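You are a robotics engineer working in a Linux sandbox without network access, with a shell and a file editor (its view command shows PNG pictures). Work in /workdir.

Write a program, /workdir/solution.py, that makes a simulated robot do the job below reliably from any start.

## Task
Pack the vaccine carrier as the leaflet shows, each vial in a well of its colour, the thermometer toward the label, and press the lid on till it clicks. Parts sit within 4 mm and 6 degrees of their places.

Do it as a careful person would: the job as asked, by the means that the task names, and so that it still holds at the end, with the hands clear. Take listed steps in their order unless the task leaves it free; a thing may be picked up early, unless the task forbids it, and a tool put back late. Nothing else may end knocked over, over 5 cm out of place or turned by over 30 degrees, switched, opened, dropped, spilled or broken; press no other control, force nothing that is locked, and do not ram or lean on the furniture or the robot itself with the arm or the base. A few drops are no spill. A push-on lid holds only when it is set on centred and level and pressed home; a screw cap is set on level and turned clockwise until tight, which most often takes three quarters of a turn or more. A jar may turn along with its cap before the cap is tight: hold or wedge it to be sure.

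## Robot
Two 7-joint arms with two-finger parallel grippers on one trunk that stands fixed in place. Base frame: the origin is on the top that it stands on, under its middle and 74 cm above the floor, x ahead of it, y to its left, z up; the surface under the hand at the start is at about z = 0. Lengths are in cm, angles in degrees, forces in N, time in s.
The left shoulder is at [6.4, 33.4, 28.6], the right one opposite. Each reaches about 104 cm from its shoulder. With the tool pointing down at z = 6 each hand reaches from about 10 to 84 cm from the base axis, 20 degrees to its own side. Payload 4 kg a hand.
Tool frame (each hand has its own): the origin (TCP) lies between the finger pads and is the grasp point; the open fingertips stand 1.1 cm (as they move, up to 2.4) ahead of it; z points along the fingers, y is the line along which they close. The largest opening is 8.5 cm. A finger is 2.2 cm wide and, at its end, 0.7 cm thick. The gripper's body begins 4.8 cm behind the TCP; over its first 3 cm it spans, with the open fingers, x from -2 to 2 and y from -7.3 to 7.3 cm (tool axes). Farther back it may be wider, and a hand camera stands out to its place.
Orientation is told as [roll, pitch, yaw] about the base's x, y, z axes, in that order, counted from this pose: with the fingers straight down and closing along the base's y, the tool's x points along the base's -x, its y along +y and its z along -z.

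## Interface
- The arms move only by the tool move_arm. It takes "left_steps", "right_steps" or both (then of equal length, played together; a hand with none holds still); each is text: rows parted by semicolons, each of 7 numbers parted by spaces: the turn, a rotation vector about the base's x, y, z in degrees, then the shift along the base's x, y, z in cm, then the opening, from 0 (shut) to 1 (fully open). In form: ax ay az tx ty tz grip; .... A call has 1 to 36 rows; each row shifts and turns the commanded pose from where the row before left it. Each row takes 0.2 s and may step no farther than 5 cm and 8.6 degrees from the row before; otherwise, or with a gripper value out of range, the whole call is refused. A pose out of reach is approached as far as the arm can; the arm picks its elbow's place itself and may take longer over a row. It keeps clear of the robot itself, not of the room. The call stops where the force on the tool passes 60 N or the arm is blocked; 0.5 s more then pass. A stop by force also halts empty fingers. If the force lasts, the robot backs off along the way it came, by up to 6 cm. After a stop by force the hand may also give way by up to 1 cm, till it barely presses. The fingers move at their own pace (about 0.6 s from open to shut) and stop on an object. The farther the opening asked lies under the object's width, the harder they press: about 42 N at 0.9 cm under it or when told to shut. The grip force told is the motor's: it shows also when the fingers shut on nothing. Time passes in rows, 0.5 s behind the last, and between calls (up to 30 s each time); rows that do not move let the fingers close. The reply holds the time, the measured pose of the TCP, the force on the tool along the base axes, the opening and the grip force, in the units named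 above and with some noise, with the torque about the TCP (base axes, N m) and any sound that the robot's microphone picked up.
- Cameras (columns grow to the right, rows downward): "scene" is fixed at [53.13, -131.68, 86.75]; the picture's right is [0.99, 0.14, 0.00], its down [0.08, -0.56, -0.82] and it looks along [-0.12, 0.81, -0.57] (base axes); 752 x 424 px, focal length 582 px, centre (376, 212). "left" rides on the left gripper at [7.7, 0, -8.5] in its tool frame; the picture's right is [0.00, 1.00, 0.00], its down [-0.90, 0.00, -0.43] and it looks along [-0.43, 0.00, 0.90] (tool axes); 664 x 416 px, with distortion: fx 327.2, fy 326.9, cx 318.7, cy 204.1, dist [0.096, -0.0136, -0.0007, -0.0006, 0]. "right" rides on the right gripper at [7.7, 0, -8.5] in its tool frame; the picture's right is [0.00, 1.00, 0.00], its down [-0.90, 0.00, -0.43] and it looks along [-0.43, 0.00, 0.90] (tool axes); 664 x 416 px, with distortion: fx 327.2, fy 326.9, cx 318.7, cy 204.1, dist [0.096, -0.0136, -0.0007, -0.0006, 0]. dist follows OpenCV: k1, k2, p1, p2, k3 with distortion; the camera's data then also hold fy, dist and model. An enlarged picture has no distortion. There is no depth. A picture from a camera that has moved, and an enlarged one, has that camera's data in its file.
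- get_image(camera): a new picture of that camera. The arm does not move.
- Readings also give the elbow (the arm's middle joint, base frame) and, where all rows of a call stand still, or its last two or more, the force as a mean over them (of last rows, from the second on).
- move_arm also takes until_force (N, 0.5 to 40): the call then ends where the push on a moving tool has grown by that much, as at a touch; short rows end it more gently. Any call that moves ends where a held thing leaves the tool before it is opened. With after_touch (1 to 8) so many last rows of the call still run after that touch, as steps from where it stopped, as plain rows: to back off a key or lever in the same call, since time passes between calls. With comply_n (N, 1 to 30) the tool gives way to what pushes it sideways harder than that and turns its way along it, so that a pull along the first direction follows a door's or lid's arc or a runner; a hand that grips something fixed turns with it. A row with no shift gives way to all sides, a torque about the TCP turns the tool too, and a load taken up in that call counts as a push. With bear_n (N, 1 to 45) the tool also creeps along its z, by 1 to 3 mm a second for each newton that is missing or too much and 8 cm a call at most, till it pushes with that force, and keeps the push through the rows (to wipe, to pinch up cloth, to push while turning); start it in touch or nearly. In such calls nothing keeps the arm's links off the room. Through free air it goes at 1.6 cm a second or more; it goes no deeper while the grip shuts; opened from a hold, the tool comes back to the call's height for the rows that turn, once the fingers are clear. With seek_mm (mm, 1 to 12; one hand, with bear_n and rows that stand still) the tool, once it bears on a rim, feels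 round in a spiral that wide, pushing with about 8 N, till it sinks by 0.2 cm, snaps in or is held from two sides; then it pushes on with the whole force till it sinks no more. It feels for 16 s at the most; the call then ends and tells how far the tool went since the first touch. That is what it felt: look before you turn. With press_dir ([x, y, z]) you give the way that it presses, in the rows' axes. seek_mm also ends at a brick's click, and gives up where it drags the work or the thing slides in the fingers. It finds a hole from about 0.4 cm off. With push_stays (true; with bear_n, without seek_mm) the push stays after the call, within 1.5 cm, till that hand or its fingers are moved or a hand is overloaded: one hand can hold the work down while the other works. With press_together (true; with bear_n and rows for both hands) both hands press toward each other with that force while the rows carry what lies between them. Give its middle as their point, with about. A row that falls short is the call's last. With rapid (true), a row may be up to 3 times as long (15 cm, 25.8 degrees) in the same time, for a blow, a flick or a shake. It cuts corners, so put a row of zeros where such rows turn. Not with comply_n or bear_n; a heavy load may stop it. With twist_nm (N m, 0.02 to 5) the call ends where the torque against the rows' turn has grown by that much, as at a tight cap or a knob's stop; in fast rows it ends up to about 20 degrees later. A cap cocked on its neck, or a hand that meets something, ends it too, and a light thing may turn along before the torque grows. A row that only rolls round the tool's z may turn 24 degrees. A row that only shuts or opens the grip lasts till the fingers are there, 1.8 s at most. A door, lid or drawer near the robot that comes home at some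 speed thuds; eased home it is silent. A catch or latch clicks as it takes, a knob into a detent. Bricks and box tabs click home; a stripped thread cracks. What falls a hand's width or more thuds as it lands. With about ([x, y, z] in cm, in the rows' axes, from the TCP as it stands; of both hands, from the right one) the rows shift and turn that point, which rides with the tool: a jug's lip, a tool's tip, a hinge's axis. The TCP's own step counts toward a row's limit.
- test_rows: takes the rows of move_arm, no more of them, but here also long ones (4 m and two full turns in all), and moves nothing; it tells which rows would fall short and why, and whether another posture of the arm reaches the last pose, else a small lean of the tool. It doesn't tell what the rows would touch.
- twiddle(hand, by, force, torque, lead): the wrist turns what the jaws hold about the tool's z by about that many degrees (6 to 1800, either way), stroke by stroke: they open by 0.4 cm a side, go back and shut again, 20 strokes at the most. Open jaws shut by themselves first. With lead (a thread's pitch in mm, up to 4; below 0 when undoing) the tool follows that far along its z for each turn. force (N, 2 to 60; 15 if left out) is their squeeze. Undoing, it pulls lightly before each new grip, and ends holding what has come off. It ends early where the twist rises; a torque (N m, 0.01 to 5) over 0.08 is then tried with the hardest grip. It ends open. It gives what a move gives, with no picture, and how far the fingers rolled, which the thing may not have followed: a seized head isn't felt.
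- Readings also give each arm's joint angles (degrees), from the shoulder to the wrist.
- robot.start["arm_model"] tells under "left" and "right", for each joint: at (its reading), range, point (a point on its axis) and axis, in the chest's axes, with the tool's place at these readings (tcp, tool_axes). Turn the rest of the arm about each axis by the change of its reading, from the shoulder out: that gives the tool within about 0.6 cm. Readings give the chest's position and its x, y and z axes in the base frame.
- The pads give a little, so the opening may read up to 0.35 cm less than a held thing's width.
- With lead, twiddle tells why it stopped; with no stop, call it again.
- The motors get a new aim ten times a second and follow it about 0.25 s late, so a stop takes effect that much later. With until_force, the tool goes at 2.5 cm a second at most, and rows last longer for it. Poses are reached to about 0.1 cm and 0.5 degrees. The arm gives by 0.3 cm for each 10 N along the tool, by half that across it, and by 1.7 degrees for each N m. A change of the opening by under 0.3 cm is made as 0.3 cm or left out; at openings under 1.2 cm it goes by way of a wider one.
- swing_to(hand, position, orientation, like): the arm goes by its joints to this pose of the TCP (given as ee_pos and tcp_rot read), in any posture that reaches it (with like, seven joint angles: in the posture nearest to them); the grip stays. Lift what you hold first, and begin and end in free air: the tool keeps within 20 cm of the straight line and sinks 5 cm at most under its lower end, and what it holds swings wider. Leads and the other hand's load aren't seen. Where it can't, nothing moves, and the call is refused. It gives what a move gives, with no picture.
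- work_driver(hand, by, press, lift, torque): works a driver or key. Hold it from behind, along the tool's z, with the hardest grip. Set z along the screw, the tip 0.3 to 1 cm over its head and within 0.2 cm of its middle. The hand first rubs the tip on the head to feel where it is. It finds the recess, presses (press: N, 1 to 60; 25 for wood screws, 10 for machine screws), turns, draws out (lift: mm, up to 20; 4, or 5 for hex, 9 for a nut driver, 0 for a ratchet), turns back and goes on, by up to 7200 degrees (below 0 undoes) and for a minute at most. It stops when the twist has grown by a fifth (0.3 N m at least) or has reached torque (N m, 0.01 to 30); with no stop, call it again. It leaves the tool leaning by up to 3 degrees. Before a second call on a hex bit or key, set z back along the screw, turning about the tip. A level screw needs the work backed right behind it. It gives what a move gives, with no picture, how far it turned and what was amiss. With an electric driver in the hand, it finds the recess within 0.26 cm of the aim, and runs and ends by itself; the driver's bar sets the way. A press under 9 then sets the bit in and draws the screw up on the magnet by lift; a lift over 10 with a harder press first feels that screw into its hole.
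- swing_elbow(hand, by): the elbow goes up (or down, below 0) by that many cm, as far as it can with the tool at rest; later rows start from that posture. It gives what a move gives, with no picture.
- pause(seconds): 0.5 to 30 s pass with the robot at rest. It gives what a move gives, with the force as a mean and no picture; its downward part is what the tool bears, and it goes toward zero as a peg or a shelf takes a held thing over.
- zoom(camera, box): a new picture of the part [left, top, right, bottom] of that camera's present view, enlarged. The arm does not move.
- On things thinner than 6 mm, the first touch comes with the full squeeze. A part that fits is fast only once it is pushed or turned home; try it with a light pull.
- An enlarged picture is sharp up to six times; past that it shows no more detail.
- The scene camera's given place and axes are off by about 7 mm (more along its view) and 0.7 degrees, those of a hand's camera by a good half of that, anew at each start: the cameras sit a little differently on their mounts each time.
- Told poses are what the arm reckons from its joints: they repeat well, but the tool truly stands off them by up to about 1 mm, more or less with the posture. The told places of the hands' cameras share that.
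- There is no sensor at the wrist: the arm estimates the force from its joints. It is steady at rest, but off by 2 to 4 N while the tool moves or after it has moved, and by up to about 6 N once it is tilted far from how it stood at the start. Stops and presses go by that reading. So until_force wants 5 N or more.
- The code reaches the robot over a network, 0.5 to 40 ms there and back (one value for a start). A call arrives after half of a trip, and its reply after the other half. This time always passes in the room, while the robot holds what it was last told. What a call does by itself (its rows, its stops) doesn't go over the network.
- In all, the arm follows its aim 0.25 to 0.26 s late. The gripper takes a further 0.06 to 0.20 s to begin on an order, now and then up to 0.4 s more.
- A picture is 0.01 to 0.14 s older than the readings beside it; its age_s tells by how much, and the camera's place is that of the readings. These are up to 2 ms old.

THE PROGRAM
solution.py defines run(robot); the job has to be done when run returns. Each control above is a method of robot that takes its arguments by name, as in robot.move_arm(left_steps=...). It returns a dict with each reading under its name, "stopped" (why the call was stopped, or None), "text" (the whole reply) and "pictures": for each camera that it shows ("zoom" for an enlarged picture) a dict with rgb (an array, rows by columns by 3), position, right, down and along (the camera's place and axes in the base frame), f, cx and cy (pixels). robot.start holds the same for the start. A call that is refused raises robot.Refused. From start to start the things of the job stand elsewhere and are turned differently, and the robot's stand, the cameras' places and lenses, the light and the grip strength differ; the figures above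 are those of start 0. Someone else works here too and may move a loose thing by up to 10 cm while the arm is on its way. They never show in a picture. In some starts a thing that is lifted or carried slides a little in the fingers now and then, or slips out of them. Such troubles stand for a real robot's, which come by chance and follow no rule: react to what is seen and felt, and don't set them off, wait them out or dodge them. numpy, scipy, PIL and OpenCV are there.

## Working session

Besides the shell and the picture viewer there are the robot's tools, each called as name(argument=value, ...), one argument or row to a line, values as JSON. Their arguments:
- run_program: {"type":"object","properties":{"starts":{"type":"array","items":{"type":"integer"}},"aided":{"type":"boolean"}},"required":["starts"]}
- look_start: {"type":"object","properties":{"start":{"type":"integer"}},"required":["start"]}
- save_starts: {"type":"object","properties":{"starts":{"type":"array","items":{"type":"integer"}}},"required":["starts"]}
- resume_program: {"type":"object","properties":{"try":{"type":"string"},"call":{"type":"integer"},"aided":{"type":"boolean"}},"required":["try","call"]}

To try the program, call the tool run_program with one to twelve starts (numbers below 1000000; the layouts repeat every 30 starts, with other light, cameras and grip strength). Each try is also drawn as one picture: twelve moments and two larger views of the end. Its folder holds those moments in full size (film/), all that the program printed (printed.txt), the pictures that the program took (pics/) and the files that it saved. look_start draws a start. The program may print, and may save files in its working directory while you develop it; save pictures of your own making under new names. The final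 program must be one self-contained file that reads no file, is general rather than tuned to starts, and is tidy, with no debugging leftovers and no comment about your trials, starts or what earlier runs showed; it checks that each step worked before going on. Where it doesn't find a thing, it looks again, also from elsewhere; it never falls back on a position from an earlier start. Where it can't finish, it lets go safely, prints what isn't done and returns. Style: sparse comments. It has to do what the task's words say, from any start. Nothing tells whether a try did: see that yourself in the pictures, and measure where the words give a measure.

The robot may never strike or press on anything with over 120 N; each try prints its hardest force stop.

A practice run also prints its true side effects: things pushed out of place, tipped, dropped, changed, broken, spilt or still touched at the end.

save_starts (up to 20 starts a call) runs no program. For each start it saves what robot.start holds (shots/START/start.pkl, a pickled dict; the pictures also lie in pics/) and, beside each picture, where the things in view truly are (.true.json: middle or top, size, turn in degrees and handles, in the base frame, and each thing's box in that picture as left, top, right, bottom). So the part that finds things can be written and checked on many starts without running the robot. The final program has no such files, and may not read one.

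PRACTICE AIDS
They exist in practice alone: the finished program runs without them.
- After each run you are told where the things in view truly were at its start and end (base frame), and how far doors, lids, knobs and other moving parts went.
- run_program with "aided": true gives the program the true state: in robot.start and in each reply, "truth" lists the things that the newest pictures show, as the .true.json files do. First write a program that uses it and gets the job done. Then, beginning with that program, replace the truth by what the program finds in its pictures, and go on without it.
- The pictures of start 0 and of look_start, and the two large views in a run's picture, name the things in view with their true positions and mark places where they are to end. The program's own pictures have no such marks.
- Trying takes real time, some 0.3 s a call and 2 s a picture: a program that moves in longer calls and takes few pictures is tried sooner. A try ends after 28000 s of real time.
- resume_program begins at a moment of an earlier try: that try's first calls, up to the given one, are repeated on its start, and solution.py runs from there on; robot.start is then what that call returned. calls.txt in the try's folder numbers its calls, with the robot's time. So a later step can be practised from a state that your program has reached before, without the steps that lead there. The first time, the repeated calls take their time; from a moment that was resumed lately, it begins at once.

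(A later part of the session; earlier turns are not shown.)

```bash
cd /workdir/dev; cat e_plan.py
```

```text
# ---------------------------------------------------------------- planning

CRUISE = 24.0
FINGER_ROOM = 1.6
SNUG = -0.25                # the hand's model is a little larger than the hand


@dataclass(eq=False)
class Plan:
    merit: float
    arm: Arm
    thing: Thing
    grip: Grip
    grasp: np.ndarray
    opening: float
    seat: Seat = None
    in_seat: np.ndarray = None


def backed(T, distance):
    """The pose moved as nearly upward as the plane between the fingers allows."""
    return shift(*distance * unit([0, 0, 1] - T[2, 1] * T[:3, 1])) @ T


def entry(T):
    """Where the hand begins its way down to this pose: straight above it, unless it leans far."""
    return at_height(T @ shift(z=-15 * (tilt_of(T @ DOWN) > 28)), CRUISE)


def ease(table, arms, T, opening, obstacles, least):
    """For each arm that can come down to this pose, how comfortably it does so."""
    hand = carry(T, hand_points(opening))
    slack = {arm: min(arm.slack(T), arm.slack(entry(T))) for arm in arms}
    if max(slack.values()) < 2 or hand[:, 2].min() < 0.1:
        return {}
    room = 2.5
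    for pose in (T, backed(T, 3), backed(T, 6), *straight(backed(T, 6), entry(T), 9)):
        room = clearance(carry(pose, hand_points(opening)), obstacles, room)
        if room < least:
            return {}
    merit = -2.0 / (room - least + 0.3) + 0.3 * clearance(hand, table.leaflet, 5.0) - 0.25 * table.overreach(hand)
    return {arm: merit + 0.08 * min(s, 18) for arm, s in slack.items() if s >= 2}


def pickings(table, arms, thing, T, span):
    """Arm, opening and merit for taking the thing at this pose; the fingers open less in a tight spot."""
    obstacles = table.solids(thing) + table.racks * (not thing.upright)
    for room, least, cost in ((FINGER_ROOM, 0.0, 0), (0.8, SNUG, 6)):
        eases = ease(table, arms, T, span + room, obstacles, least)
        if eases:
            failures = {arm: sum(np.less(apart(T, failed), (2, 20)).all() for failed in arm.failed_grasps) for arm in eases}
            return [(arm, span + room, merit - cost - 3.0 * failures[arm] + 3.0 * (arm.side == 'right')) for arm, merit in eases.items()]
    return []


def plans(table, arms, things, seats):
    """The ways to bring one of the things to one of the seats, best first. A plan without a seat
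    only stands a thing up or takes it out of a tight spot, so that it can be gripped anew."""
    ways = []
    for kind in dict.fromkeys(thing.kind for thing in things):
        for rank, grip in enumerate(kind.grips):
            grasps, puts = {facing: kind.grasp(grip, facing) for facing in range(0, 360, kind.facing)}, []
            for seat, (facing, G) in itertools.product([s for s in seats if s.kind is kind and not grip.width], grasps.items()):
                eases = ease(table, arms, shift(z=grip.short) @ table.place_of(seat) @ G, kind.width, table.solids(*things), SNUG)
                puts += [(seat, facing, arm, 0.5 * (merit - grip.short) - kind.choosy * rank) for arm, merit in eases.items()]
            for thing, (facing, G) in itertools.product([t for t in things if t.kind is kind], grasps.items()):
                if abs((thing.pose @ G)[2, 1]) > (0.8 if kind is ice_pack else 0.35 if kind.period > 15 else 0.14):
                    continue
                for arm, opening, merit in pickings(table, arms, thing, thing.pose @ G, kind.span(grip)):
                    ways += [Plan(merit + more, arm, thing, grip, G, opening, seat, turn(z=final - facing))
                             for seat, final, by, more in puts if by is arm and (final - facing) % kind.period == 0]
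                    if table.vacated and not thing.regripped:
                        ways.append(Plan(merit - 5.0 - 0.1 * rank, arm, thing, grip, G, opening))
    return sorted(ways, key=lambda plan: -plan.merit)


def resting_place(table, arm, thing, in_hand):
    """The roomiest pose, among the places that things have left, at which the held thing can be set down."""
    def comfort(pose):
        room = clearance(carry(pose, thing.kind.skin), table.solids(), 10.0)
        eases = ease(table, [arm], pose @ inv(in_hand), round(arm.width + 1, 1), table.solids(), 0.0)
        return eases[arm] + 0.4 * room - 0.1 * tilt_of(pose) if eases and room > 1 else -np.inf

    others = [spot @ turn(z=a) for spot in table.vacated for a in range(0, 360, 30) if thing.kind is not lid]
    return max([thing.pose, *others], key=comfort)


def way(table, arm, A, B, points):
    """The path from A to B that best keeps the points, given in the tool's frame, clear; None if none does."""
    obstacles = table.solids()

    def strain(path):
        room = min(clearance(carry(T, points), obstacles, 2.5) for T in path)
        return (np.inf if room < least else 2.5 - room + 0.4 * max(0, 2 - min(arm.slack(T) for T in path))
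                + 0.3 * max(table.overreach(carry(T, points)) for T in path))

    def options():
        direct = arm.route(A, B)
        yield direct
        yield from (arm.route(A, B, turning) for turning in ((0.5, 1), (0, 0.5)))
        middle, aside = direct[len(direct) // 2], unit(np.cross(B[:3, 3] - A[:3, 3], [0, 0, 1]))
        for up, out in ((0, 12), (0, -12), (14, 0), (14, 12), (14, -12)):
            via = shift(*(out * aside + [0, 0, up])) @ middle
            yield arm.route(A, via) + arm.route(via, B)
        for hub in (carry(thing.pose, [0, 0, 30]) for thing in table.packed[:1]):
            first, second = (shift(*(hub - T[:3, 3])) @ T for T in (A, B))
            yield arm.route(A, first) + arm.route(first, second) + arm.route(second, B)

    least = min(0.5, *(clearance(carry(T, points), obstacles) - 0.3 for T in (A, B)))
    unavoidable, tried = strain([A, B]), []
    for path in options():
        tried.append((strain(path) + 0.1 * len(tried), path))
        if tried[-1][0] < unavoidable + 0.1 * len(tried) + 0.1:
            break
    cost, path = min(tried, key=lambda option: option[0])
    log('   way', len(tried), unavoidable, [round(float(t[0]), 1) for t in tried]) if cost > 1.2 else 0  #D
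    return path if cost < unavoidable + 4 else None


def vantage(table, arm, point, distance, bearing, lean, leeway):
    """A pose from which the hand's camera looks at the point, from near this bearing, or None."""
    for offset in sorted(range(-leeway, leeway + 1, 15), key=abs):
        T = shift(*point) @ tool(bearing + 180 + offset, lean) @ shift(*-carry(arm.lens, [0, 0, distance]))
        hand = carry(T, hand_points(FULL_OPENING))
        if arm.slack(T) > 4 and clearance(hand, table.solids()) > 3 and (clearance(hand, table.wall) > 0 or not table.overreach(hand)):
            return T
    return None


# ---------------------------------------------------------------- a toppled ice pack
# It is too wide for the fingers, so it is dragged to a free place and tipped up onto its foot.

FOOTPRINT = block(9.5, 10.5, 0.5, 2.3, corner=0.5).skin()
DRAG_OPENING = 6.4


def lying(thing):
    """The level frame on the table under the pack, with x pointing from its cap to its foot."""
    return shift(*thing.middle[:2, 3]) @ turn(z=heading(-thing.pose[:3, 2]))


@lru_cache
def raising(facing):
    """The poses, in that frame, that come up to the pack, tip it up and leave it. One open finger
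    hooks the cap end while the other presses the foot end down, and the pack rolls on its round edge."""
    def hand(angle, lag, depth, lead):
        radius, span = 0.53, FULL_OPENING * turn(y=lag)[:3, 0]
        hook = [radius - 1.0 - span[0], 0, 2.8 + span[2] - radius]
        axis = shift(5.0 - radius + radius * np.radians(angle) + lead, 0, radius - depth) @ turn(y=angle)
        return (shift(*carry(axis, hook)) @ turn(y=min(angle - lag, 58)) @ shift(FULL_OPENING / 2)
                @ tool(facing) @ shift(z=-tip_depth(FULL_OPENING)))

    rows, *columns = np.transpose([(0, 0, 3, 0, 0), (2, 0, 3, 0.9, 0.27), (5, 0, 12.2, 0.9, 0.27), (7, 7, 12.2, 0.9, 0.77),
                                   (15, 40, 12.2, 0.9, 0.77), (21, 62, 12.2, 0.35, 0.4), (29, 94, 12.2, 0.3, 0.4)])
    tipping = [hand(*(np.interp(row, rows, column) for column in columns)) for row in range(30)]
    leaving = [shift(x, 0, z) @ tipping[-1] for x, z in ((0, 0.7), (0.4, 1.6), (1.5, 3), (2.5, 6), (3, 10), (3, 14))]
    return [hand(0, 3, -0.2, lead) for lead in (-1.0, -0.7, -0.35, 0)], tipping, leaving


def raiser(arms, place, obstacles, margin):
    """The arm and the facing with which a pack that lies here can be tipped up, or None."""
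    for arm, facing in itertools.product(arms, (90, -90)):
        coming, tipping, leaving = raising(facing)
        poses = [place @ T for T in (leaving[-1], *tipping[::-4], coming[0], shift(z=8) @ coming[0], entry(coming[0]))]
        if (all(arm.slack(T) > 3 + 4 * margin for T in poses)
                and clearance(carry(place @ shift(4), FOOTPRINT), obstacles, 3) > 0.2 + margin
                and all(clearance(carry(T, hand_points(FULL_OPENING)), obstacles, 3) > 0.2 + margin for T in poses)):
            return arm, facing
    return None


def dragger(arms, places, height, obstacles):
    """The arm, and its pose relative to the pack, that can drag it through these places, or None."""
    for lean, arm, facing in itertools.product((0, 15, -15, 28, -28), arms, (0, 180, 90, 270)):
        G = shift(z=height + 1.1 * abs(np.sin(np.radians(lean)))) @ tool(facing, lean) @ shift(z=-tip_depth(DRAG_OPENING))
        poses = [entry(places[0] @ G), shift(z=8) @ places[0] @ G, *(place @ G for place in places), entry(places[-1] @ G)]
        if all(arm.slack(T) > 3 for T in poses) and all(clearance(carry(T, hand_points(DRAG_OPENING)), obstacles, 1) > 0.3 for T in poses):
            return arm, G
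    return None


def drag_for(table, arms, thing, obstacles, flat):
    """Arm, hold, and the places of a straight drag and of a turn, that bring the pack to where it can be
    tipped up. Failing that, or if it rests on something, they bring it into the open."""
    here = lying(thing)
    height = thing.middle[2, 3] + 1.4 / max(abs(thing.pose[2, 1]), 0.5)
    touched = [b for b in obstacles if b.distance(carry(here, FOOTPRINT)).min() < 0.3]
    others = [b for b in obstacles if b not in touched]

    def room(place, blocks):
        return clearance(carry(place, FOOTPRINT), blocks, 4)

    def passable(place):
        middles = carry(np.eye(4), [[*here[:2, 3], 1.4], [*place[:2, 3], 1.4]])
        return (room(place, others) > 0.2 and all(np.diff(b.distance(middles)) > -0.1 for b in touched)
                and not table.overreach(middles, 5.0))

    lines = [[here]]
    for bearing in range(0, 360, 15):
        ray = [shift(*distance * turn(z=bearing)[:3, 0]) @ here for distance in range(0, 32, 2)]
        ray = [here, *itertools.takewhile(passable, ray[1:])]
        lines += [ray[:end] for end in range(2, len(ray) + 1, 1 + (len(ray) > 6))]
    lines = [(line, room(line[-1], obstacles)) for line in sorted(lines, key=len)]
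    for line, free in lines if flat else ():
        arcs = [list(itertools.takewhile(lambda T: room(T, obstacles) > 0.2, (line[-1] @ turn(z=a) for a in range(0, 225 * sign, 15 * sign))))
                for sign in (1, -1)]
        for arc in sorted((arc[:end + 1] for arc in arcs for end in range(len(arc))), key=len):
            hold = raiser(arms, arc[-1], obstacles, 1.2) and dragger(arms, line + arc, height, obstacles)
            if hold:
                return *hold, line, arc
    for line, free in sorted(lines[1:], key=lambda option: 0.3 * len(option[0]) - option[1]):
        hold = free > 0.5 and dragger(arms, line, height, obstacles)
        if hold:
            return *hold, line, line[-1:]
    raise Setback('the toppled ice pack is boxed in')
```

```bash
cd /workdir/dev; cat f_job.py
```

```text
# ---------------------------------------------------------------- the job

REST_BEARING = {'left': -55, 'right': -10}
SWEEPS = {'right': ((25, 10), (-15, 12), (-15, 34), (10, 42), (35, 36), (65, 26), (65, 5)),
          'left': ((-55, 10), (-75, 25), (-45, 30), (-30, 5))}
NUDGES = ((0, 0), (0, 0), (0.12, 0), (-0.12, 0), (0, 0.12), (0, -0.12))
PATIENCE = 12


class Job:
    def __init__(self, robot):
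        self.right, self.left = self.arms = Arm(robot, 'right'), Arm(robot, 'left')
        self.arm, self.table = self.right, Table(self.arms)
        self.open_seats = [list(step) for step in STEPS]
        self.held, self.in_hand, self.held_width = None, None, 0.0
        self.setbacks = self.puts = 0

    # ------------------------------------------------------------ getting about

    def must(self, stopped=None):
        """Raises a setback if the held thing is gone or the move was stopped."""
        arm, thing = self.arm, self.held
        if thing and (arm.dropped or arm.width < self.held_width - 0.5 or arm.squeeze < 1):
            log('   dropped at', arm.pose[:3, 3], arm.width, arm.squeeze)  #D
            self.held, thing.pose = None, shift(*arm.pose[:2, 3])
            self.table.loose.append(thing)
            raise Setback(f'the {thing.kind.name} slipped out of the fingers')
        if stopped:
            raise Setback(f'the {arm.side} arm was stopped: {stopped}')

    def fly(self, T):
        arm = self.arm
        points = hand_points(arm.opening)
        if self.held:
            points = np.vstack([points, carry(self.in_hand, self.held.kind.skin)])
        path = way(self.table, arm, arm.pose, T, points)
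        return arm.follow(path) if path else 'there is no free way'

    def travel(self, T):
        stopped = self.fly(T)
        if stopped == 'fell short':
            self.unwind()
            stopped = self.fly(T)
        self.must(stopped)

    def unwind(self):
        """Near the shoulder the elbow drifts aside, which costs reach; this brings it up again, out in the open."""
        home = self.arm.polar(REST_BEARING[self.arm.side], 38, 36)
        stopped = self.fly(home)
        self.must(None if stopped == 'fell short' else stopped)
        self.must(self.arm.swing(home))

    def withdraw(self):
        """Leaves for cruising height by the way that the hand came."""
        pose = self.arm.pose
        if pose[2, 3] < CRUISE - 0.5:
            up = backed(pose, min(6, CRUISE - pose[2, 3]))
            stopped = self.arm.follow(straight(pose, up, 2.0) + straight(up, entry(pose), 3.0))
            self.must(stopped if self.arm.pose[2, 3] < CRUISE - 4 else None)

    def park(self):
        """Folds the working arm up out of the other one's way."""
        self.withdraw()
        self.unwind()
        self.must(self.arm.swing(self.arm.polar(REST_BEARING[self.arm.side], 18, 63, 180, 80)))

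    def get_ready(self):
        for self.arm in self.arms:
            arm = self.arm
            home = arm.polar(REST_BEARING[arm.side], 34, 42, 100 if arm.sign * arm.joints[6] < 0 else 260)
            arm.line(at_height(arm.pose, 42))
            arm.line(shift(*(home[:3, 3] - arm.pose[:3, 3])) @ arm.pose)
            self.must(arm.swing(home))
        self.park()
        self.arm = self.right

    def use(self, arm):
        if arm is not self.arm:
            self.park()
            self.arm = arm
            self.must(arm.swing(arm.polar(REST_BEARING[arm.side], 38, 36)))
        if self.table.packed and not arm.calibrated:
            self.study_carrier([])
        if arm.joints[1] < 0 or abs(arm.joints[2]) > 25:
            self.unwind()

    # ------------------------------------------------------------ looking

    def views_from(self, poses):
        self.arm.opening = FULL_OPENING
        views = []
        for T in poses:
            self.travel(T)
            views.append(self.arm.look())
        return views

    def views_of(self, point, distance, bearings, lean, leeway=45):
        poses = [vantage(self.table, self.arm, point, distance, bearing, lean, leeway) for bearing in bearings]
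        return self.views_from(sorted((T for T in poses if T is not None), key=lambda T: self.arm.posture(T)[4]))

    def sweep(self, arm, turned=0):
        self.use(arm)
        return self.views_from([arm.polar(bearing + turned, 28, 40, 180, outward - abs(turned) / 2) for bearing, outward in SWEEPS[arm.side]])

    def study_carrier(self, views):
        """Looks at the carrier from all sides, which also calibrates the hand's camera."""
        table, arm = self.table, self.arm
        pose = table.holder(carrier).pose
        top, away = carry(pose, [0, 0, 9]), heading(pose[:3, 3] - arm.shoulder)
        views = views + self.views_of(top, 44, heading(pose[:3, 0]) + np.arange(0, 360, 90), -10)
        views += self.views_of(top, 27, (away + 90, away - 90), 10)
        shapes = [s.moved(inv(pose)) for thing in table.packed for s in thing.solids]
        best = calibrate(arm, shapes, pose, views, table.solids(*table.packed))
        log('calibrated', arm.side, best.pose[:3, 3], best.support, arm.mount[:3, 3], rotvec(arm.mount))  #D
        if best.support < 0.4:
            raise Setback('the carrier is not where it seemed to be')
        arm.calibrated = True
        table.move_carrier(best.pose)
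        return views

    def find_carrier(self, views):
        table = self.table
        places = likely_places(CARRIER, views, *WORKSPACE, range(0, 90, 6), 3)
        if not places:
            raise Setback('the carrier is not to be seen')
        best = max((fit(CARRIER, T, views, STANDING, reaches=(2.0, *REACHES)) for T in places), key=lambda f: f.agreed.sum())
        table.packed = [Thing(carrier, best.pose)]
        try:
            views = self.study_carrier(views)
            sides = [table.holder(carrier).pose @ turn(z=a) for a in range(0, 360, 90)]
            reds = [max(painted('red', side @ LABEL, (6, 2), views, table.solids(), facing=0.12), default=0) for side in sides]
            log('label', np.array(reds))  #D
            if max(reds) < 0.06:
                raise Setback("the carrier's label is not to be seen")
        except Setback:
            table.packed = []
            raise
        table.move_carrier(sides[np.argmax(reds)])
        return views

    def look_inside(self, seats, unbooked=()):
        """Books the seats that are well filled; returns the view from above and the things that sit askew."""
        table, pose = self.table, self.table.holder(carrier).pose
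        views = self.views_of(carry(pose, [0, 0, 9]), 27, [yaw_of(self.arm.pose) + 180], 25, 180)
        if not views:
            raise Setback('the carrier cannot be looked into')
        if seats[0].kind is foam:
            # A pad that has tipped off its ribs shows only from the side.
            views += self.views_of(carry(pose, [0, 0, 11]), 32, heading(pose[:3, 0]) + np.arange(45, 360, 90), -8)
        table.track_carrier(views, unbooked)
        return views, table.audit(seats, views, 1 + 0.25 * max(0, self.puts - 1))

    def survey(self, seats):
        """Finds the carrier and everything that is still to be packed, with more and closer looks where needed."""
        table, askew = self.table, []
        views = self.sweep(self.right, (0, 0, 10, -10)[self.setbacks % 4])
        if not table.packed:
            views = self.find_carrier(views)
        else:
            if table.track_carrier(views) < 0.35:
                table.refind_carrier(views)
            inside, askew = self.look_inside(seats)
            views += inside
        before, visited, sweeps = table.loose, [], [(self.right, -15), (self.left, 0)]
        while True:
            missing = table.take_stock(views, askew)
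            gone = [t for t in before if t.kind in missing and all(spread(t.pose, other.pose) > 1.5 for other in table.loose)]
            spots = [t.middle for t in table.loose if not t.upright] + [t.middle for t in gone]
            spots = [spot for spot in spots if all(spread(spot, seen) > 6 for seen in visited)]
            for spot in spots:
                if all(spread(spot, seen) > 6 for seen in visited):
                    visited.append(spot)
                    views += self.views_of(spot[:3, 3], 34, np.arange(0, 360, 90) + 30 * self.setbacks, -5)
            if not spots and missing and sweeps:
                views += self.sweep(*sweeps.pop(0))
            elif not spots:
                break
        log('stock', [(t.kind.name[:4], *t.middle[:3, 3].round(1).tolist(), int(tilt_of(t.pose))) for t in table.loose], len(table.leaflet), len(table.racks))  #D

    def sight(self, thing):
        """Checks that the thing and its neighbours still stand where they stood, and refines its pose."""
        table, view = self.table, self.arm.look()
        best = thing.fit([view], table.solids(thing), reaches=REACHES[1:])
        gap, angle = apart(best.pose, thing.pose)
        log('   sight', gap, angle, best.support, best.seen, err(thing.kind, best.pose))  #D
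        if best.support < 0.4 or gap > 1.2 or angle > 10:
            raise Setback(f'the {thing.kind.name} is not where it was')
        thing.pose = best.pose
        for other in table.loose:
            if other is not thing and spread(other.pose, thing.pose) < 25 and not self.setbacks:
                best = other.fit([view], table.solids(other), reaches=REACHES[1:])
                log('   neighbour', other.kind.name, best.support, best.seen) if best.support < .3 and best.seen[0] > 12 else 0  #D
                if best.seen[0] > 20 and best.support < 0.1:
                    raise Setback(f'the {other.kind.name} is not where it was')

    # ------------------------------------------------------------ taking

    def feasible(self, plan):
        arm, table, thing = self.arm, self.table, plan.thing
        arm.opening = plan.opening
        points, pick = hand_points(arm.opening), thing.pose @ plan.grasp
        legs = [way(table, arm, arm.pose, entry(pick), points), [pick]]
        if plan.seat:
            put = shift(z=plan.grip.short) @ table.place_of(plan.seat) @ plan.in_seat @ plan.grasp
            points = np.vstack([points, carry(inv(plan.grasp), thing.kind.skin)])
            legs += [[entry(pick)], way(table, arm, entry(pick), entry(put), points), [put]]
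        return all(legs) and arm.reaches([T for leg in legs for T in leg[::-4][::-1]])

    def choose(self, things, seats):
        """The best plan that an arm can carry out, or None. What lies in the carrier goes first."""
        table = self.table
        inside = [t for t in things if spread(t.middle, table.holder(carrier).pose) < 11]
        ways = inside and plans(table, self.arms, inside, seats) or plans(table, self.arms, things, seats)
        for arm in dict.fromkeys(plan.arm for plan in ways):
            self.use(arm)
            for plan in [plan for plan in ways if plan.arm is arm][:40]:
                if self.feasible(plan):
                    log('== plan', plan.thing.kind.name, plan.thing.pose[:3, 3], arm.side, plan.merit, ways.index(plan), 'lean', plan.grip.lean, plan.grip.aside, 'tilt', tilt_of(plan.thing.pose), '' if plan.seat else 'STAGE')  #D
                    return plan
        return None

    def pick(self, plan):
        arm, table, thing, kind = self.arm, self.table, plan.thing, plan.thing.kind
        arm.opening = plan.opening
        self.travel(entry(thing.pose @ plan.grasp))
        self.sight(thing)
        arm.failed_grasps.append(thing.pose @ plan.grasp)
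        rise = carry(thing.pose, kind.skin)[:, 2].max() - (thing.pose @ plan.grasp)[2, 3] + 4.5
        self.must(arm.line(backed(thing.pose @ plan.grasp, rise), until_force=10))
        self.sight(thing)
        grasp = thing.pose @ plan.grasp
        self.must(arm.settle(backed(grasp, rise)) or arm.line(grasp, step=0.5, until_force=8) or arm.settle(grasp, gap=0.08))
        self.must(arm.set_fingers(kind.shut_to))
        log('   grip', arm.width, arm.squeeze)  #D
        if not -0.65 < arm.width - kind.span(plan.grip) < 0.45 or arm.squeeze < 2:
            raise Setback(f'the fingers did not close on the {kind.name}')
        if thing.upright:
            thing.pose = self.gripped_pose(thing, plan)
        arm.failed_grasps.pop()
        table.loose.remove(thing)
        if thing.on_table and kind is not ice_pack:
            table.vacated.append(level(thing.pose))
        self.held, self.in_hand, self.held_width = thing, inv(arm.pose) @ thing.pose, arm.width
        self.withdraw()

    def gripped_shapes(self, kind, in_hand):
        """Foam narrows along the line on which the fingers close."""
        if kind is not foam:
            return kind.shapes
        scale = 1 + np.abs(in_hand[1, :3]) * (min(self.arm.width + 0.02, kind.width) / kind.width - 1)
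        return [replace(s, half=tuple(s.half * scale)) for s in kind.shapes]

    def gripped_pose(self, thing, plan):
        arm, kind = self.arm, thing.kind
        # Held by its handle, the lid shows no edge that tells its place along the handle.
        doubt = {lid: (0, 0.5, 0, 0, 0, 5), foam: (0.2, 0.03, 0, 0, 0, 1)}.get(kind, (0.5, 0.5, 0, 0, 0, 5 * (kind.period > 15)))
        best = fit(self.gripped_shapes(kind, inv(plan.grasp)), thing.pose, [arm.look()], doubt, self.table.solids(thing),
                   shift(*thing.pose[:3, 3]) @ turn(z=yaw_of(arm.pose)), REACHES[1:])
        log('   gripped', (inv(thing.pose @ plan.grasp) @ best.pose @ plan.grasp)[:3, 3], best.support, best.seen, err(kind, best.pose))  #D
        return best.pose if best.support > 0.3 else thing.pose

    # ------------------------------------------------------------ putting

    def align(self, plan, loosely):
        """Measures the held thing and its seat in one picture, and returns the tool's pose that unites them."""
        arm, table, thing, kind = self.arm, self.table, self.held, self.held.kind
        view, shapes = arm.look(), self.gripped_shapes(kind, self.in_hand)
        pads = arm.pose @ shift(z=tip_depth(arm.width) - 0.8)
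        frame = shift(*pads[:3, 3]) @ turn(z=yaw_of(pads))
        spin = 10 if kind is insert else 0.3 * (kind.period > 15)
        doubt = (0.4, 0.2, 1.0, 0.5, 4, spin) if loosely else (0.08, 0.08, 1.0, 0.2, 0.7, spin)
        free = {lid: (0, 1, 1, 1, 1, 1), foam: (0.6, 0.3, 1, 0.2, 0.6, 1)}.get(kind, np.ones(6))
        best = fit(shapes, arm.pose @ self.in_hand, [view], np.multiply(free, doubt), table.solids(), frame, REACHES[1:])
        if best.support < 0.55:
            wider = fit(shapes, arm.pose @ self.in_hand, [view], np.multiply(free, (0.6, 0.3, 1.5, 2, 10, 2 * spin)), table.solids(), frame)
            best = wider if wider.support > best.support + 0.1 else best
        d = inv(frame) @ best.pose @ inv(arm.pose @ self.in_hand) @ frame; log('   in hand', d[:3, 3], rotvec(d), best.support, best.seen, 'w', arm.width, err(kind, best.pose))  #D
        if best.support > 0.3:
            self.in_hand = inv(arm.pose) @ best.pose
        elif kind is not foam:
            raise Setback(f'the {kind.name} has shifted in the fingers')
        in_hand = placed(shapes, arm.pose @ self.in_hand)
        if kind is not lid and table.track_carrier([view], in_hand) < 0.2:
            raise Setback('the carrier is not where it was')
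        if plan.seat.holder is insert:
            holder = table.holder(insert)
            wells = holder.fit([view], table.solids(holder) + in_hand, (0.1, 0.1, 0, 0, 0, 1), reaches=REACHES[3:])
            log('   wells', (inv(holder.pose) @ wells.pose)[:2, 3], rotvec(inv(holder.pose) @ wells.pose)[2], wells.support, wells.seen)  #D
            holder.pose = wells.pose
        return table.place_of(plan.seat) @ plan.in_seat @ inv(self.in_hand)

    def lower(self, goal, beyond, enough):
        """Feels its way down to `beyond` below the goal and tells whether it came within `enough` of it."""
        arm = self.arm
        for force in (6, 9):
            start = at_height(goal, arm.pose[2, 3])
            near = at_height(goal, min(start[2, 3], goal[2, 3] + 2.6))
            arm.follow(straight(start, near, 0.4) + straight(near, shift(z=-beyond) @ goal, 0.18), until_force=force)
            log('   lower', force, arm.pose[2, 3] - goal[2, 3], (arm.pose[:2, 3] - goal[:2, 3]), arm.force, 'w', arm.width)  #D
            self.must()
            if arm.pose[2, 3] - goal[2, 3] < enough:
                return True
        return False

    def put(self, plan):
        arm, table, thing, seat = self.arm, self.table, self.held, plan.seat
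        goal = table.place_of(seat) @ plan.in_seat @ inv(self.in_hand)
        self.travel(entry(goal))
        lift = shift(z=(14.2 if thing.kind is lid else 12.8) - table.place_of(seat)[2, 3])
        arm.heard = ''
        for attempt, nudge in enumerate(NUDGES):
            self.must(arm.line(lift @ goal, step=2.0) or arm.settle(lift @ goal, gap=0.1))
            goal = shift(*(table.place_of(seat)[:3, :2] @ nudge)) @ self.align(plan, attempt > 0 or not thing.upright)
            self.must(arm.settle(lift @ goal, gap=0.025, angle=0.15))
            beyond = -0.2 if thing.kind is foam else 0.8
            if plan.grip.short:
                beyond = min(beyond, goal[2, 3] - (table.place_of(seat) @ plan.grasp)[2, 3] - plan.grip.short)
            if self.lower(goal, max(beyond, -1.15), 1.35 if plan.grip.short else 0.7):
                return
        raise Setback(f'the {thing.kind.name} does not go into its place')

    def press_lid(self):
        arm = self.arm
        for force in (32, 40):
            arm.line(shift(z=-2.2) @ arm.pose, step=0.1, until_force=force)
            log('   press', force, arm.pose[:3, 3], arm.force, 'snap' in arm.heard)  #D
            if 'heard: snap' in arm.heard:
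                return
        raise Setback('the lid did not click')

    def let_go(self):
        kind, self.held = self.held.kind, None
        self.arm.set_fingers(max(self.arm.width + 0.2, kind.width) + (1.4 if kind in (foam, lid) else 0.6))
        self.must(self.arm.line(self.arm.pose @ shift(z=-3), step=1.0))
        self.withdraw()

    def set_aside(self):
        thing = self.held
        self.withdraw()
        pose = resting_place(self.table, self.arm, thing, self.in_hand)
        goal = pose @ inv(self.in_hand)
        log('   aside', pose[:3, 3], tilt_of(pose))  #D
        self.travel(entry(goal))
        self.must(self.arm.line(shift(z=6) @ goal, step=2.0))
        self.lower(goal, 1.5, 1.5)
        thing.pose = pose
        self.table.loose.append(thing)
        self.let_go()

    def pack(self, plan, seats):
        self.pick(plan)
        self.put(plan)
        if plan.thing.kind is lid:
            self.press_lid()
            seats.clear()
            self.let_go()
            return
        self.let_go()
        self.puts += 1
        self.look_inside(seats, placed(plan.thing.kind.shapes, self.table.place_of(plan.seat)))
        if plan.seat in seats:
            raise Setback(f'the {plan.thing.kind.name} does not sit in its place')

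    # ------------------------------------------------------------ a toppled ice pack

    def tip_up(self, thing, arm, facing):
        coming, tipping, leaving = raising(facing)
        self.use(arm)
        arm.opening = FULL_OPENING
        self.travel(entry(lying(thing) @ coming[0]))
        self.sight(thing)
        coming, tipping, leaving = ([lying(thing) @ T for T in poses] for poses in (coming, tipping, leaving))
        self.must(arm.line(shift(z=4) @ coming[0], step=2.0) or arm.line(coming[0], step=0.5, until_force=8))
        self.must(arm.follow(coming) or arm.settle(coming[-1]))
        self.must(arm.play(tipping, arm.pose) or arm.play(leaving, tipping[-1]) or arm.line(entry(coming[0])))

    def drag(self, thing, arm, hold, line, arc):
        self.use(arm)
        arm.opening = DRAG_OPENING
        self.travel(entry(line[0] @ hold))
        self.sight(thing)
        self.must(arm.line(shift(z=3) @ line[0] @ hold, step=2.0))
        if not arm.line(shift(z=-1.5) @ line[0] @ hold, step=0.25, until_force=7):
            raise Setback('the fingers did not meet the toppled ice pack')
        stops = [at_height(place @ hold, arm.pose[2, 3]) for place in (line[0], line[-1], *arc[1:])]
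        path = [T for A, B in zip(stops, stops[1:]) for T in straight(A, B, 0.7, 4)]
        for first in range(0, len(path), 30):
            self.must(arm.play(path[first:first + 30], ([stops[0]] + path)[first], bear_n=10, press_dir=[0, 0, -1]))
        log('   dragged', arm.pose[:3, 3], stops[-1][:3, 3], arm.force)  #D
        arm.line(shift(z=4) @ arm.pose, step=1.0)

    def right_pack(self, thing):
        """One stroke toward standing the pack up again."""
        table = self.table
        table.fence_in([thing])
        obstacles, flat = table.solids(thing) + table.racks + table.wall, thing.middle[2, 3] < 1.9
        hold = flat and raiser(self.arms, lying(thing), obstacles, 0)
        log('== right pack', thing.middle[:3, 3], tilt_of(thing.pose), 'UP' if hold else 'DRAG')  #D
        if hold:
            self.tip_up(thing, *hold)
        else:
            self.drag(thing, *drag_for(table, self.arms, thing, obstacles, flat))
        thing.pose = shift(*self.arm.pose[:2, 3])

    # ------------------------------------------------------------ the whole

    def free_the_hand(self):
        if self.held:
            self.set_aside()
        elif self.arm.opening < self.arm.width - 0.05 or self.arm.opening < 1.6:
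            self.arm.set_fingers(self.arm.width + FINGER_ROOM)
        self.withdraw()

    def advance(self, seats):
        things = [t for t in self.table.loose if t.kind in {seat.kind for seat in seats}]
        plan = self.choose(things, seats)
        toppled = [t for t in things if t.kind is ice_pack and abs(t.pose[2, 1]) > 0.6]
        if plan and plan.seat:
            self.pack(plan, seats)
        elif plan:
            plan.thing.regripped = True
            self.pick(plan)
            self.set_aside()
        elif toppled:
            # Without a setback, the last survey dates from when the rack was still hidden by packs.
            if self.setbacks:
                self.right_pack(toppled[self.setbacks % len(toppled)])
            raise Setback('an ice pack lay on its side')
        else:
            raise Setback(f'the {things[0].kind.name} cannot be reached' if things else f'no {seats[0].kind.name} is to be seen')

    def work(self):
        self.get_ready()
        informed = False
        informed = bool(self.table.loose)  #D
        for seats in self.open_seats:
            informed &= all(t.upright for t in self.table.loose if t.kind in {seat.kind for seat in seats})
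            while seats:
                wanting = len(seats)
                try:
                    if informed:
                        self.advance(seats)
                    else:
                        self.free_the_hand()
                        self.survey(seats)
                        informed = True
                except (Setback, self.arm.robot.Refused) as setback:
                    print(f'Setback: {setback}.')
                    log('SETBACK', setback); self.arm.look()  #D
                    self.setbacks, informed = self.setbacks + 1, False
                    if self.setbacks > PATIENCE:
                        raise
                if len(seats) < wanting:
                    self.setbacks = self.puts = 0
        self.arm.line(shift(z=8) @ self.arm.pose)


def run(robot):
    job = Job(robot)
    try:
        job.work()
        print('The carrier is packed and its lid has clicked shut.')
    except (Setback, robot.Refused):
        print('Giving up. Not packed:', ', '.join(seat.kind.name for seats in job.open_seats for seat in seats))
        with suppress(Setback, robot.Refused):
            job.free_the_hand()
```

```bash
cd /workdir/dev; cat z_dev.py build.py sm.py ed.py h.py; ls /workdir/runs | tail -30
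```

```text
import pickle, time, traceback, sys, io
LOG = []
CALLS = [0]
def log(*a):
    with open('log.txt', 'a') as f:
        print(*[np.round(x.astype(float), 2).tolist() if isinstance(x, np.ndarray) else round(float(x), 2) if isinstance(x, (float, np.floating)) else x for x in a], file=f)
def err(kind, pose):
    ts = [t for t in LOG[-1]['truth'] or [] if kind.name in t['name'] and 'rack' not in t['name']]
    if not ts: return ''
    c = carry(pose, [0, 0, kind.height / 2]); t = min(ts, key=lambda t: np.linalg.norm(c - t['centre']))
    return 'e' + str((c - t['centre']).round(2).tolist() + [round(float(wrap(heading(pose[:3, 0]) - t['yaw'], kind.period)), 1)] * (kind.period > 15)).replace(' ', '')
def _look(self):
    reply = self.robot.get_image(camera=self.side)
    pic = dict(reply['pictures'][self.side]); pic['rgb'] = None
    tag = sys._getframe(1).f_code.co_name
    LOG.append(dict(tag=tag, cam=self.side, pic=pic, png=cv2.imencode('.png', reply['pictures'][self.side]['rgb'])[1], truth=reply.get('truth'), pose=self.pose.copy(), width=self.width, lens=self.lens, mount=self.mount.copy(), table=self.table_colour))
    log('  #%d' % (len(LOG) - 1), tag, 'cpu', time.process_time(), 'call', CALLS[0], self.joints[:3].round())
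    v = View(reply['pictures'][self.side], self); v.truth = reply.get('truth'); v.entry = LOG[-1]
    return v
Arm.look = _look
class Counted:
    def __init__(s, r): s._r = r; s.start = r.start; s.Refused = r.Refused
    def __getattr__(s, n):
        def f(**k):
            CALLS[0] += 1; r = getattr(s._r, n)(**k); s.last = r; return r
        return f
def _named(robot):
    d = {'robot': robot, **{k: v for k, v in globals().items() if isinstance(v, Kind) or isinstance(v, type) and v.__module__ == __name__}}
    d.update({f'seat{i}{j}': s for i, st in enumerate(STEPS) for j, s in enumerate(st)}); return d
def snap(job):
    ids = {id(v): k for k, v in _named(job.arm.robot).items()}
    class P(pickle.Pickler):
        def persistent_id(s, o): return ids.get(id(o))
    P(open(f'job{CALLS[0]}.pkl', 'wb')).dump(job); log('-- snapshot', CALLS[0])
def unsnap(robot, path):
    d = _named(robot)
    class U(pickle.Unpickler):
        def persistent_load(s, k): return d[k]
    return U(open(path, 'rb')).load()
if 'Job' in globals():
    _advance = Job.advance
    def advance(self, seats):
        snap(self); _advance(self, seats)
    Job.advance = advance
_run = run
def run(robot):
    robot = Counted(robot)
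    if 'fresh' in globals().get('RESUME', ''):
        robot.start['arm_model'] = {s: {'point': [[0, 0, 0], [6.4, y, 0.05]]} for s, y in (('left', 33.4), ('right', -33.4))}
        robot.start.update(robot.pause(seconds=0.5)); robot.start['pictures'] = {s: robot.get_image(camera=s)['pictures'][s] for s in ('left', 'right')}
        Job.get_ready = lambda s: None; CALLS[0] += int(RESUME.split('fresh')[-1][:-4])
    elif 'RESUME' in globals():
        job = unsnap(robot, RESUME); CALLS[0] = int(RESUME.split('job')[-1][:-4]); job.get_ready = lambda: None
        for arm in job.arms: arm.__dict__.setdefault('failed_grasps', [])
        globals().get('tweak', lambda job: 0)(job)
        def make(cls, robot): return job
        Job.__new__ = make; Job.__init__ = lambda s, r: None
        del job.get_ready; Job.get_ready = lambda s: None
    try: _run(robot)
    except Exception:
        log(traceback.format_exc()); raise
    finally: pickle.dump(LOG, open('log.pkl', 'wb'))
import sys,re
final='--final' in sys.argv
names=[a for a in sys.argv[1:] if not a.startswith('-')] or ['d_table','e_plan','f_job']
res=[a[2:] for a in sys.argv[1:] if a.startswith('-r')]   # -r041_start7/job210
parts=['a_core','b_vision','c_things']+names+([] if final else ['z_dev'])
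s=''.join(open(f'/workdir/dev/{p}.py').read() for p in parts)
if res: s+=f"RESUME='/workdir/runs/{res[0]}.pkl'\n"
if final: s=''.join(l for l in s.splitlines(True) if not l.rstrip().endswith('#D'))
compile(s,'solution','exec')
open('/workdir/solution.py','w').write(s);print(len(s.splitlines()),'lines')
# summary of logs: sm.py NNN
import sys,glob,re
for d in sorted(glob.glob(f'/workdir/runs/{sys.argv[1]}_*'),key=lambda d:int(d.split('start')[-1])):
    L=open(d+'/log.txt').read().splitlines();out=[];cur='';n=0;last=''
    for l in L:
        if l.startswith('  #'): last=l.split()[0]
        if l.startswith('== plan'):
            cur=l[8:13].strip();n=0
            if ' left ' in l or 'STAGE' in l: out.append(cur+(':L' if ' left ' in l else '')+(':stage' if 'STAGE' in l else ''))
        if l.startswith('   in hand'):
            n+=1
            if n>1: out.append(f'{cur}:retry{last}')
        if l.startswith('SETBACK'): out.append(f'[{l[8:70]} {last}]')
        if l.startswith('   dropped'): out.append(l[3:70])
        if l.startswith('Traceback'): out.append('CRASH '+L[-2])
        if l.startswith('   press') and ('False' in l): out.append('nosnap')
        m=re.search(r'TRUE e\[(.*)\]',l)
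        if m:
            v=[float(x) for x in m[1].split(',')]
            if (v[0]**2+v[1]**2)**.5>.3 or abs(v[2])>.25 or (len(v)>3 and abs(v[3])>3): out.append(f'{cur}:OFF{v}')
    print(d.split('start')[-1],' '.join(out))
def sub(f,a,b,n=1):
    s=open(f).read();assert s.count(a)==n,(f,a,s.count(a));open(f,'w').write(s.replace(a,b))
import os,pickle,types
log=lambda *a:None
for f in('a_core','b_vision','c_things','d_table','e_plan'): exec(compile(open(f'/workdir/dev/{f}.py').read(),f,'exec'))
from mont import mont
def load(run): return pickle.load(open(f'/workdir/runs/{run}/log.pkl','rb'))
def tpose(t): return shift(*t['centre'][:2],t['foot_top_z'][0])@turn(z=t['yaw'])
class FakeArm:
    def __init__(s,table): s.mount=np.eye(4);s.calibrated=True;s.table_colour=table
    def view(s,e):
        if 'pose' not in e:
            r=e['read'];T=shift(*r[e['cam']+'_ee_pos']);T[:3,:3]=Rotation.from_euler('xyz',r[e['cam']+'_tcp_rot'],degrees=True).as_matrix();e['pose']=T@DOWN;e['width']=r[e['cam']+'_grip_width']
        s.lens=e.get('lens',getattr(s,'lens',inv(e['pose'])@camera_pose(e['pic'])))
        if 'png' in e: e['pic']['rgb']=cv2.imdecode(e['png'],1)
        s.pose=e['pose'];s.width=e['width'];v=View(e['pic'],s);v.e=e;return v
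def fake(L,cam='right'):
    a=FakeArm(np.median([np.median(e['pic']['rgb'][:240].reshape(-1,3),0) for e in L if e['cam']==cam and e['tag'] in('survey','carrier')],0).astype(np.float32));return a
def draw(v,shapes,solids=(),zoom=1,reach=.1,crop=None):
    im=v.raw[...,::-1].copy();m=v.clear<.5;im[m]=im[m]//2+np.array([60,0,60],np.uint8)
    im=cv2.resize(im,None,fx=zoom,fy=zoom,interpolation=cv2.INTER_CUBIC)
    E=v.edges(shapes,solids,reach)
    if len(E):
        uv=(v.project(E[:,:3])+.5)*zoom
        for p,ok,g in zip(uv,agreeing(E),E[:,6]): cv2.circle(im,(int(p[0]),int(p[1])),1,(0,255,0) if ok else (0,0,255) if np.isnan(g) else (0,255,255),-1)
        if crop:
            c=((uv.min(0)+uv.max(0))/2).astype(int);h=int(max((uv.max(0)-uv.min(0)).max()/2+10,crop/2))
            im=cv2.resize(cv2.getRectSubPix(im,(2*h,2*h),(float(c[0]),float(c[1]))),(crop,crop),interpolation=cv2.INTER_AREA)
    elif crop: im=cv2.resize(im,(crop,crop))
    return im
SH={'ice pack':PACK,'vial insert':INSERT,'vaccine vial':vial('red'),'diluent vial':vial('green'),'thermometer':THERMOMETER,'foam pad':FOAM,'carrier lid':LID,'vaccine carrier':CARRIER}
def snapshot(path):
    src=open('/workdir/dev/f_job.py').read();exec(compile(src,'f_job','exec'),globals())
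    d={'robot':None,**{k:v for k,v in globals().items() if isinstance(v,(Kind,type))}};d.update({f'seat{i}{j}':s for i,st in enumerate(STEPS) for j,s in enumerate(st)})
    class U(pickle.Unpickler):
        def persistent_load(s,k): return d[k]
    return U(open(f'/workdir/runs/{path}.pkl','rb')).load()
def vw(e):
    a=FakeArm(e['table']);a.mount=e['mount'];return a.view(e)
032_start3
033_start3
034_start3
035_start3
036_start3
037_start0
038_start0
039_start0
039_start1
039_start10
039_start3
039_start5
039_start7
040_start7
041_start16
041_start7
042_start1
042_start10
042_start13
042_start14
042_start15
042_start17
042_start19
042_start21
042_start24
042_start3
042_start7
042_start8
043_start15
044_start15
```

resume_program(
  try="039_start5",
  call=167,
  aided=true,
)

```text
start 5: the program ran to its end; ended at 3261 s after 1013 calls; force stops 0; side effects: none; picture: runs/045_start5/film.png
truly, at the start (base frame, cm): ice pack middle [50.2, -16.2, 5.2], turned 47.0 degrees; ice pack middle [47.5, 2.0, 4.8], turned 58.0 degrees; ice pack middle [59.0, -24.4, 5.2], turned 47.0 degrees; ice pack middle [61.7, -42.8, 4.8], turned -7.0 degrees; vial insert middle [20.1, 2.9, 3.6], turned -38.0 degrees; vaccine vial middle [8.6, 10.8, 2.5], turned 79.0 degrees; vaccine vial middle [26.4, -26.0, 2.5], turned 136.0 degrees; diluent vial middle [24.7, 12.0, 2.5], turned -164.0 degrees; diluent vial middle [38.3, 2.2, 2.5], turned 162.0 degrees; thermometer middle [11.9, 6.9, 3.4], turned 9.0 degrees; foam pad middle [47.3, -32.6, 1.7], turned -160.0 degrees; carrier lid middle [41.9, 20.0, 4.6], turned -55.0 degrees; vaccine carrier middle [31.5, -11.0, 4.9], turned -45.0 degrees; leaflet middle [73.6, -11.6, 13.3], turned -51.0 degrees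; ice pack rack middle [56.8, -22.4, 1.3], turned -43.0 degrees
truly, at the end (base frame, cm): ice pack middle [51.6, -19.3, 4.0], turned 47.0 degrees; ice pack middle [36.3, -6.1, 6.8], turned 135.0 degrees; ice pack middle [36.3, -15.8, 6.8], turned -135.0 degrees; ice pack middle [26.6, -15.7, 6.8], turned 135.0 degrees; vial insert middle [20.2, 3.1, 3.6], turned -38.0 degrees; vaccine vial middle [8.6, 10.8, 2.5], turned 79.0 degrees; vaccine vial middle [26.4, -26.0, 2.5], turned 136.0 degrees; diluent vial middle [36.6, 6.3, 1.2], turned -121.0 degrees; diluent vial middle [39.0, 1.1, 2.5], turned 176.0 degrees; thermometer middle [20.7, -1.0, 2.8], turned 102.0 degrees; foam pad middle [47.3, -32.6, 1.7], turned -160.0 degrees; carrier lid middle [41.9, 20.0, 4.6], turned -55.0 degrees
Setback: an ice pack lay on its side.
Setback: the toppled ice pack is boxed in.
Setback: the toppled ice pack is boxed in.
Setback: the toppled ice pack is boxed in.
Setback: the toppled ice pack is boxed in.
Setback: the toppled ice pack is boxed in.
Setback: the toppled ice pack is boxed in.
Setback: the toppled ice pack is boxed in.
Setback: the toppled ice pack is boxed in.
Setback: the toppled ice pack is boxed in.
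Setback: the toppled ice pack is boxed in.
Setback: the toppled ice pack is boxed in.
Setback: the toppled ice pack is boxed in.
Giving up. Not packed: ice pack, vial insert, vaccine vial, vaccine vial, diluent vial, diluent vial, thermometer, foam pad, lid
```

```bash
cd /workdir/runs/045_start5; grep -v '^  #' log.txt | head -70 | cut -c1-260; ls
```

```text
calibrated right [31.49, -10.98, -0.0] 0.93 [0.23, 0.02, 0.36] [0.49, 0.12, 0.1]
label [0.0, 0.0, 0.0, 0.22]
   found lid [41.96, 20.0, 4.64] 0.0 0.74 5
   found ice pack [47.8, 2.06, 4.92] 0.0 0.87 10
   found ice pack [61.45, -42.97, 4.82] 0.0 0.84 8
   found ice pack [59.13, -24.48, 5.21] 0.0 0.66 7
   found ice pack [51.68, -19.35, 4.06] 90.73 0.94 9
   found vial insert [20.19, 3.21, 3.41] 0.0 0.55 7
   found foam pad [47.3, -32.64, 1.69] 0.0 0.9 8
   found vaccine vial [8.57, 11.02, 2.29] 0.0 0.86 6
   found vaccine vial [26.31, -26.03, 2.4] 0.0 0.78 8
   found diluent vial [39.14, 1.15, 2.51] 0.0 0.69 10
   found diluent vial [36.72, 6.27, 1.2] 93.09 0.7 7
   found lid [42.03, 20.04, 4.79] 0.0 0.73 10
   found ice pack [47.79, 2.05, 4.92] 0.0 0.88 18
   found ice pack [61.46, -42.99, 4.85] 0.0 0.85 11
   found ice pack [59.12, -24.51, 5.25] 0.0 0.71 11
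   found ice pack [51.68, -19.36, 4.1] 90.53 0.94 9
   found vial insert [20.14, 3.15, 3.68] 0.0 0.56 9
   found foam pad [47.3, -32.73, 1.66] 0.0 0.89 12
   found vaccine vial [8.61, 10.94, 2.51] 0.0 0.85 8
   found vaccine vial [26.3, -25.96, 2.53] 0.0 0.8 11
   found diluent vial [39.08, 1.11, 2.56] 0.0 0.73 15
   found diluent vial [36.67, 6.24, 1.23] 90.57 0.81 8
   way 1 3.19 [3.2]
   way 1 4.21 [4.2]
   way 1 4.17 [3.2]
   found lid [42.03, 20.04, 4.79] 0.0 0.73 12
   found ice pack [47.78, 2.05, 4.92] 0.0 0.9 21
   found ice pack [61.46, -42.97, 4.85] 0.0 0.87 16
   found ice pack [59.12, -24.51, 5.25] 0.0 0.75 17
   found ice pack [51.68, -19.35, 4.1] 90.53 0.94 9
   found vial insert [20.15, 3.15, 3.68] 0.0 0.55 10
   found foam pad [47.29, -32.64, 1.72] 0.0 0.86 19
   found vaccine vial [8.64, 10.95, 2.53] 0.0 0.85 11
   found vaccine vial [26.34, -25.97, 2.54] 0.0 0.78 15
   found diluent vial [39.08, 1.11, 2.56] 0.0 0.72 18
   found diluent vial [36.68, 6.25, 1.25] 91.09 0.79 8
calibrated left [31.47, -10.96, -0.0] 0.81 [0.23, -0.32, 0.33] [0.11, -0.36, -0.37]
   found lid [42.01, 20.07, 4.78] 0.0 0.72 14
   found ice pack [61.46, -42.97, 4.85] 0.0 0.87 16
   found ice pack [47.78, 2.05, 4.91] 0.0 0.83 21
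   found ice pack [59.12, -24.51, 5.25] 0.0 0.7 17
   found ice pack [51.68, -19.35, 4.1] 90.52 0.94 9
   found vial insert [20.15, 3.15, 3.67] 0.0 0.54 12
   found foam pad [47.3, -32.64, 1.73] 0.0 0.83 19
   found vaccine vial [8.61, 10.92, 2.52] 0.0 0.81 14
   found vaccine vial [26.36, -25.97, 2.55] 0.0 0.74 16
   found diluent vial [39.09, 1.12, 2.57] 0.0 0.71 21
   found diluent vial [36.68, 6.27, 1.27] 91.56 0.79 8
stock [('lid', 42.0, 20.1, 4.8, 0), ('ice ', 61.5, -43.0, 4.9, 0), ('ice ', 47.8, 2.1, 4.9, 0), ('ice ', 59.1, -24.5, 5.2, 0), ('ice ', 51.7, -19.4, 4.1, 90), ('vial', 20.1, 3.2, 3.7, 0), ('foam', 47.3, -32.6, 1.7, 0), ('vacc', 8.6, 10.9, 2.5, 0), ('vacc', 26.
-- snapshot 256
== plan ice pack [59.12, -24.51, 0.48] right 5.45 0 lean 0 0.0 tilt 0.0 
   sight 0.11 0.15 0.94 [108.0] e[-0.07,-0.17,0.05,-0.4]
   sight 0.01 0.02 0.98 [164.0] e[-0.07,-0.16,0.05,-0.3]
   grip 2.81 44.7
   gripped [0.02, -0.01, 0.0] 0.94 [154.0] e[-0.08,-0.18,0.05,-0.3]
   in hand [0.03, 0.01, -0.02] [0.05, 0.27, 0.1] 0.95 [152.0] w 2.81 e[0.06,-0.09,0.17,-0.3]
   carrier [0.08, -0.01] -0.58 0.95 [100.0]
   lower 6 0.14 [-0.07, 0.02] [0.3, -0.4, -3.5] w 2.81
   carrier [-0.06, -0.03] 0.05 0.99 [146.0]
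   audit ice pack [0.01, 0.02, -0.0] [0.0, 0.0, -0.04] 0.84 [90.0] TRUE e[-0.0,-0.04,-0.04,-0.0]
-- snapshot 287
== plan ice pack [47.78, 2.05, 0.15] right 5.27 0 lean 0 0.0 tilt 0.0 
   sight 0.02 0.07 1.0 [106.0] e[0.06,-0.05,0.11,-0.3]
   sight 0.01 0.06 1.0 [163.0] e[0.06,-0.04,0.11,-0.4]
   grip 2.81 44.7
   gripped [-0.13, 0.04, -0.0] 0.92 [155.0] e[0.02,-0.16,0.01,-0.3]
   in hand [-0.06, 0.01, 0.08] [-0.09, 0.02, -0.05] 0.95 [133.0] w 2.81 e[0.06,0.03,0.16,-0.1]
   carrier [-0.01, -0.03] -0.12 0.81 [137.0]
calls.txt
film
film.png
job1047.pkl
job1113.pkl
job1179.pkl
job256.pkl
job287.pkl
job317.pkl
job350.pkl
job422.pkl
job488.pkl
job554.pkl
job628.pkl
job702.pkl
job768.pkl
job833.pkl
job907.pkl
job982.pkl
log.pkl
log.txt
pics
printed.txt
solution.py
```

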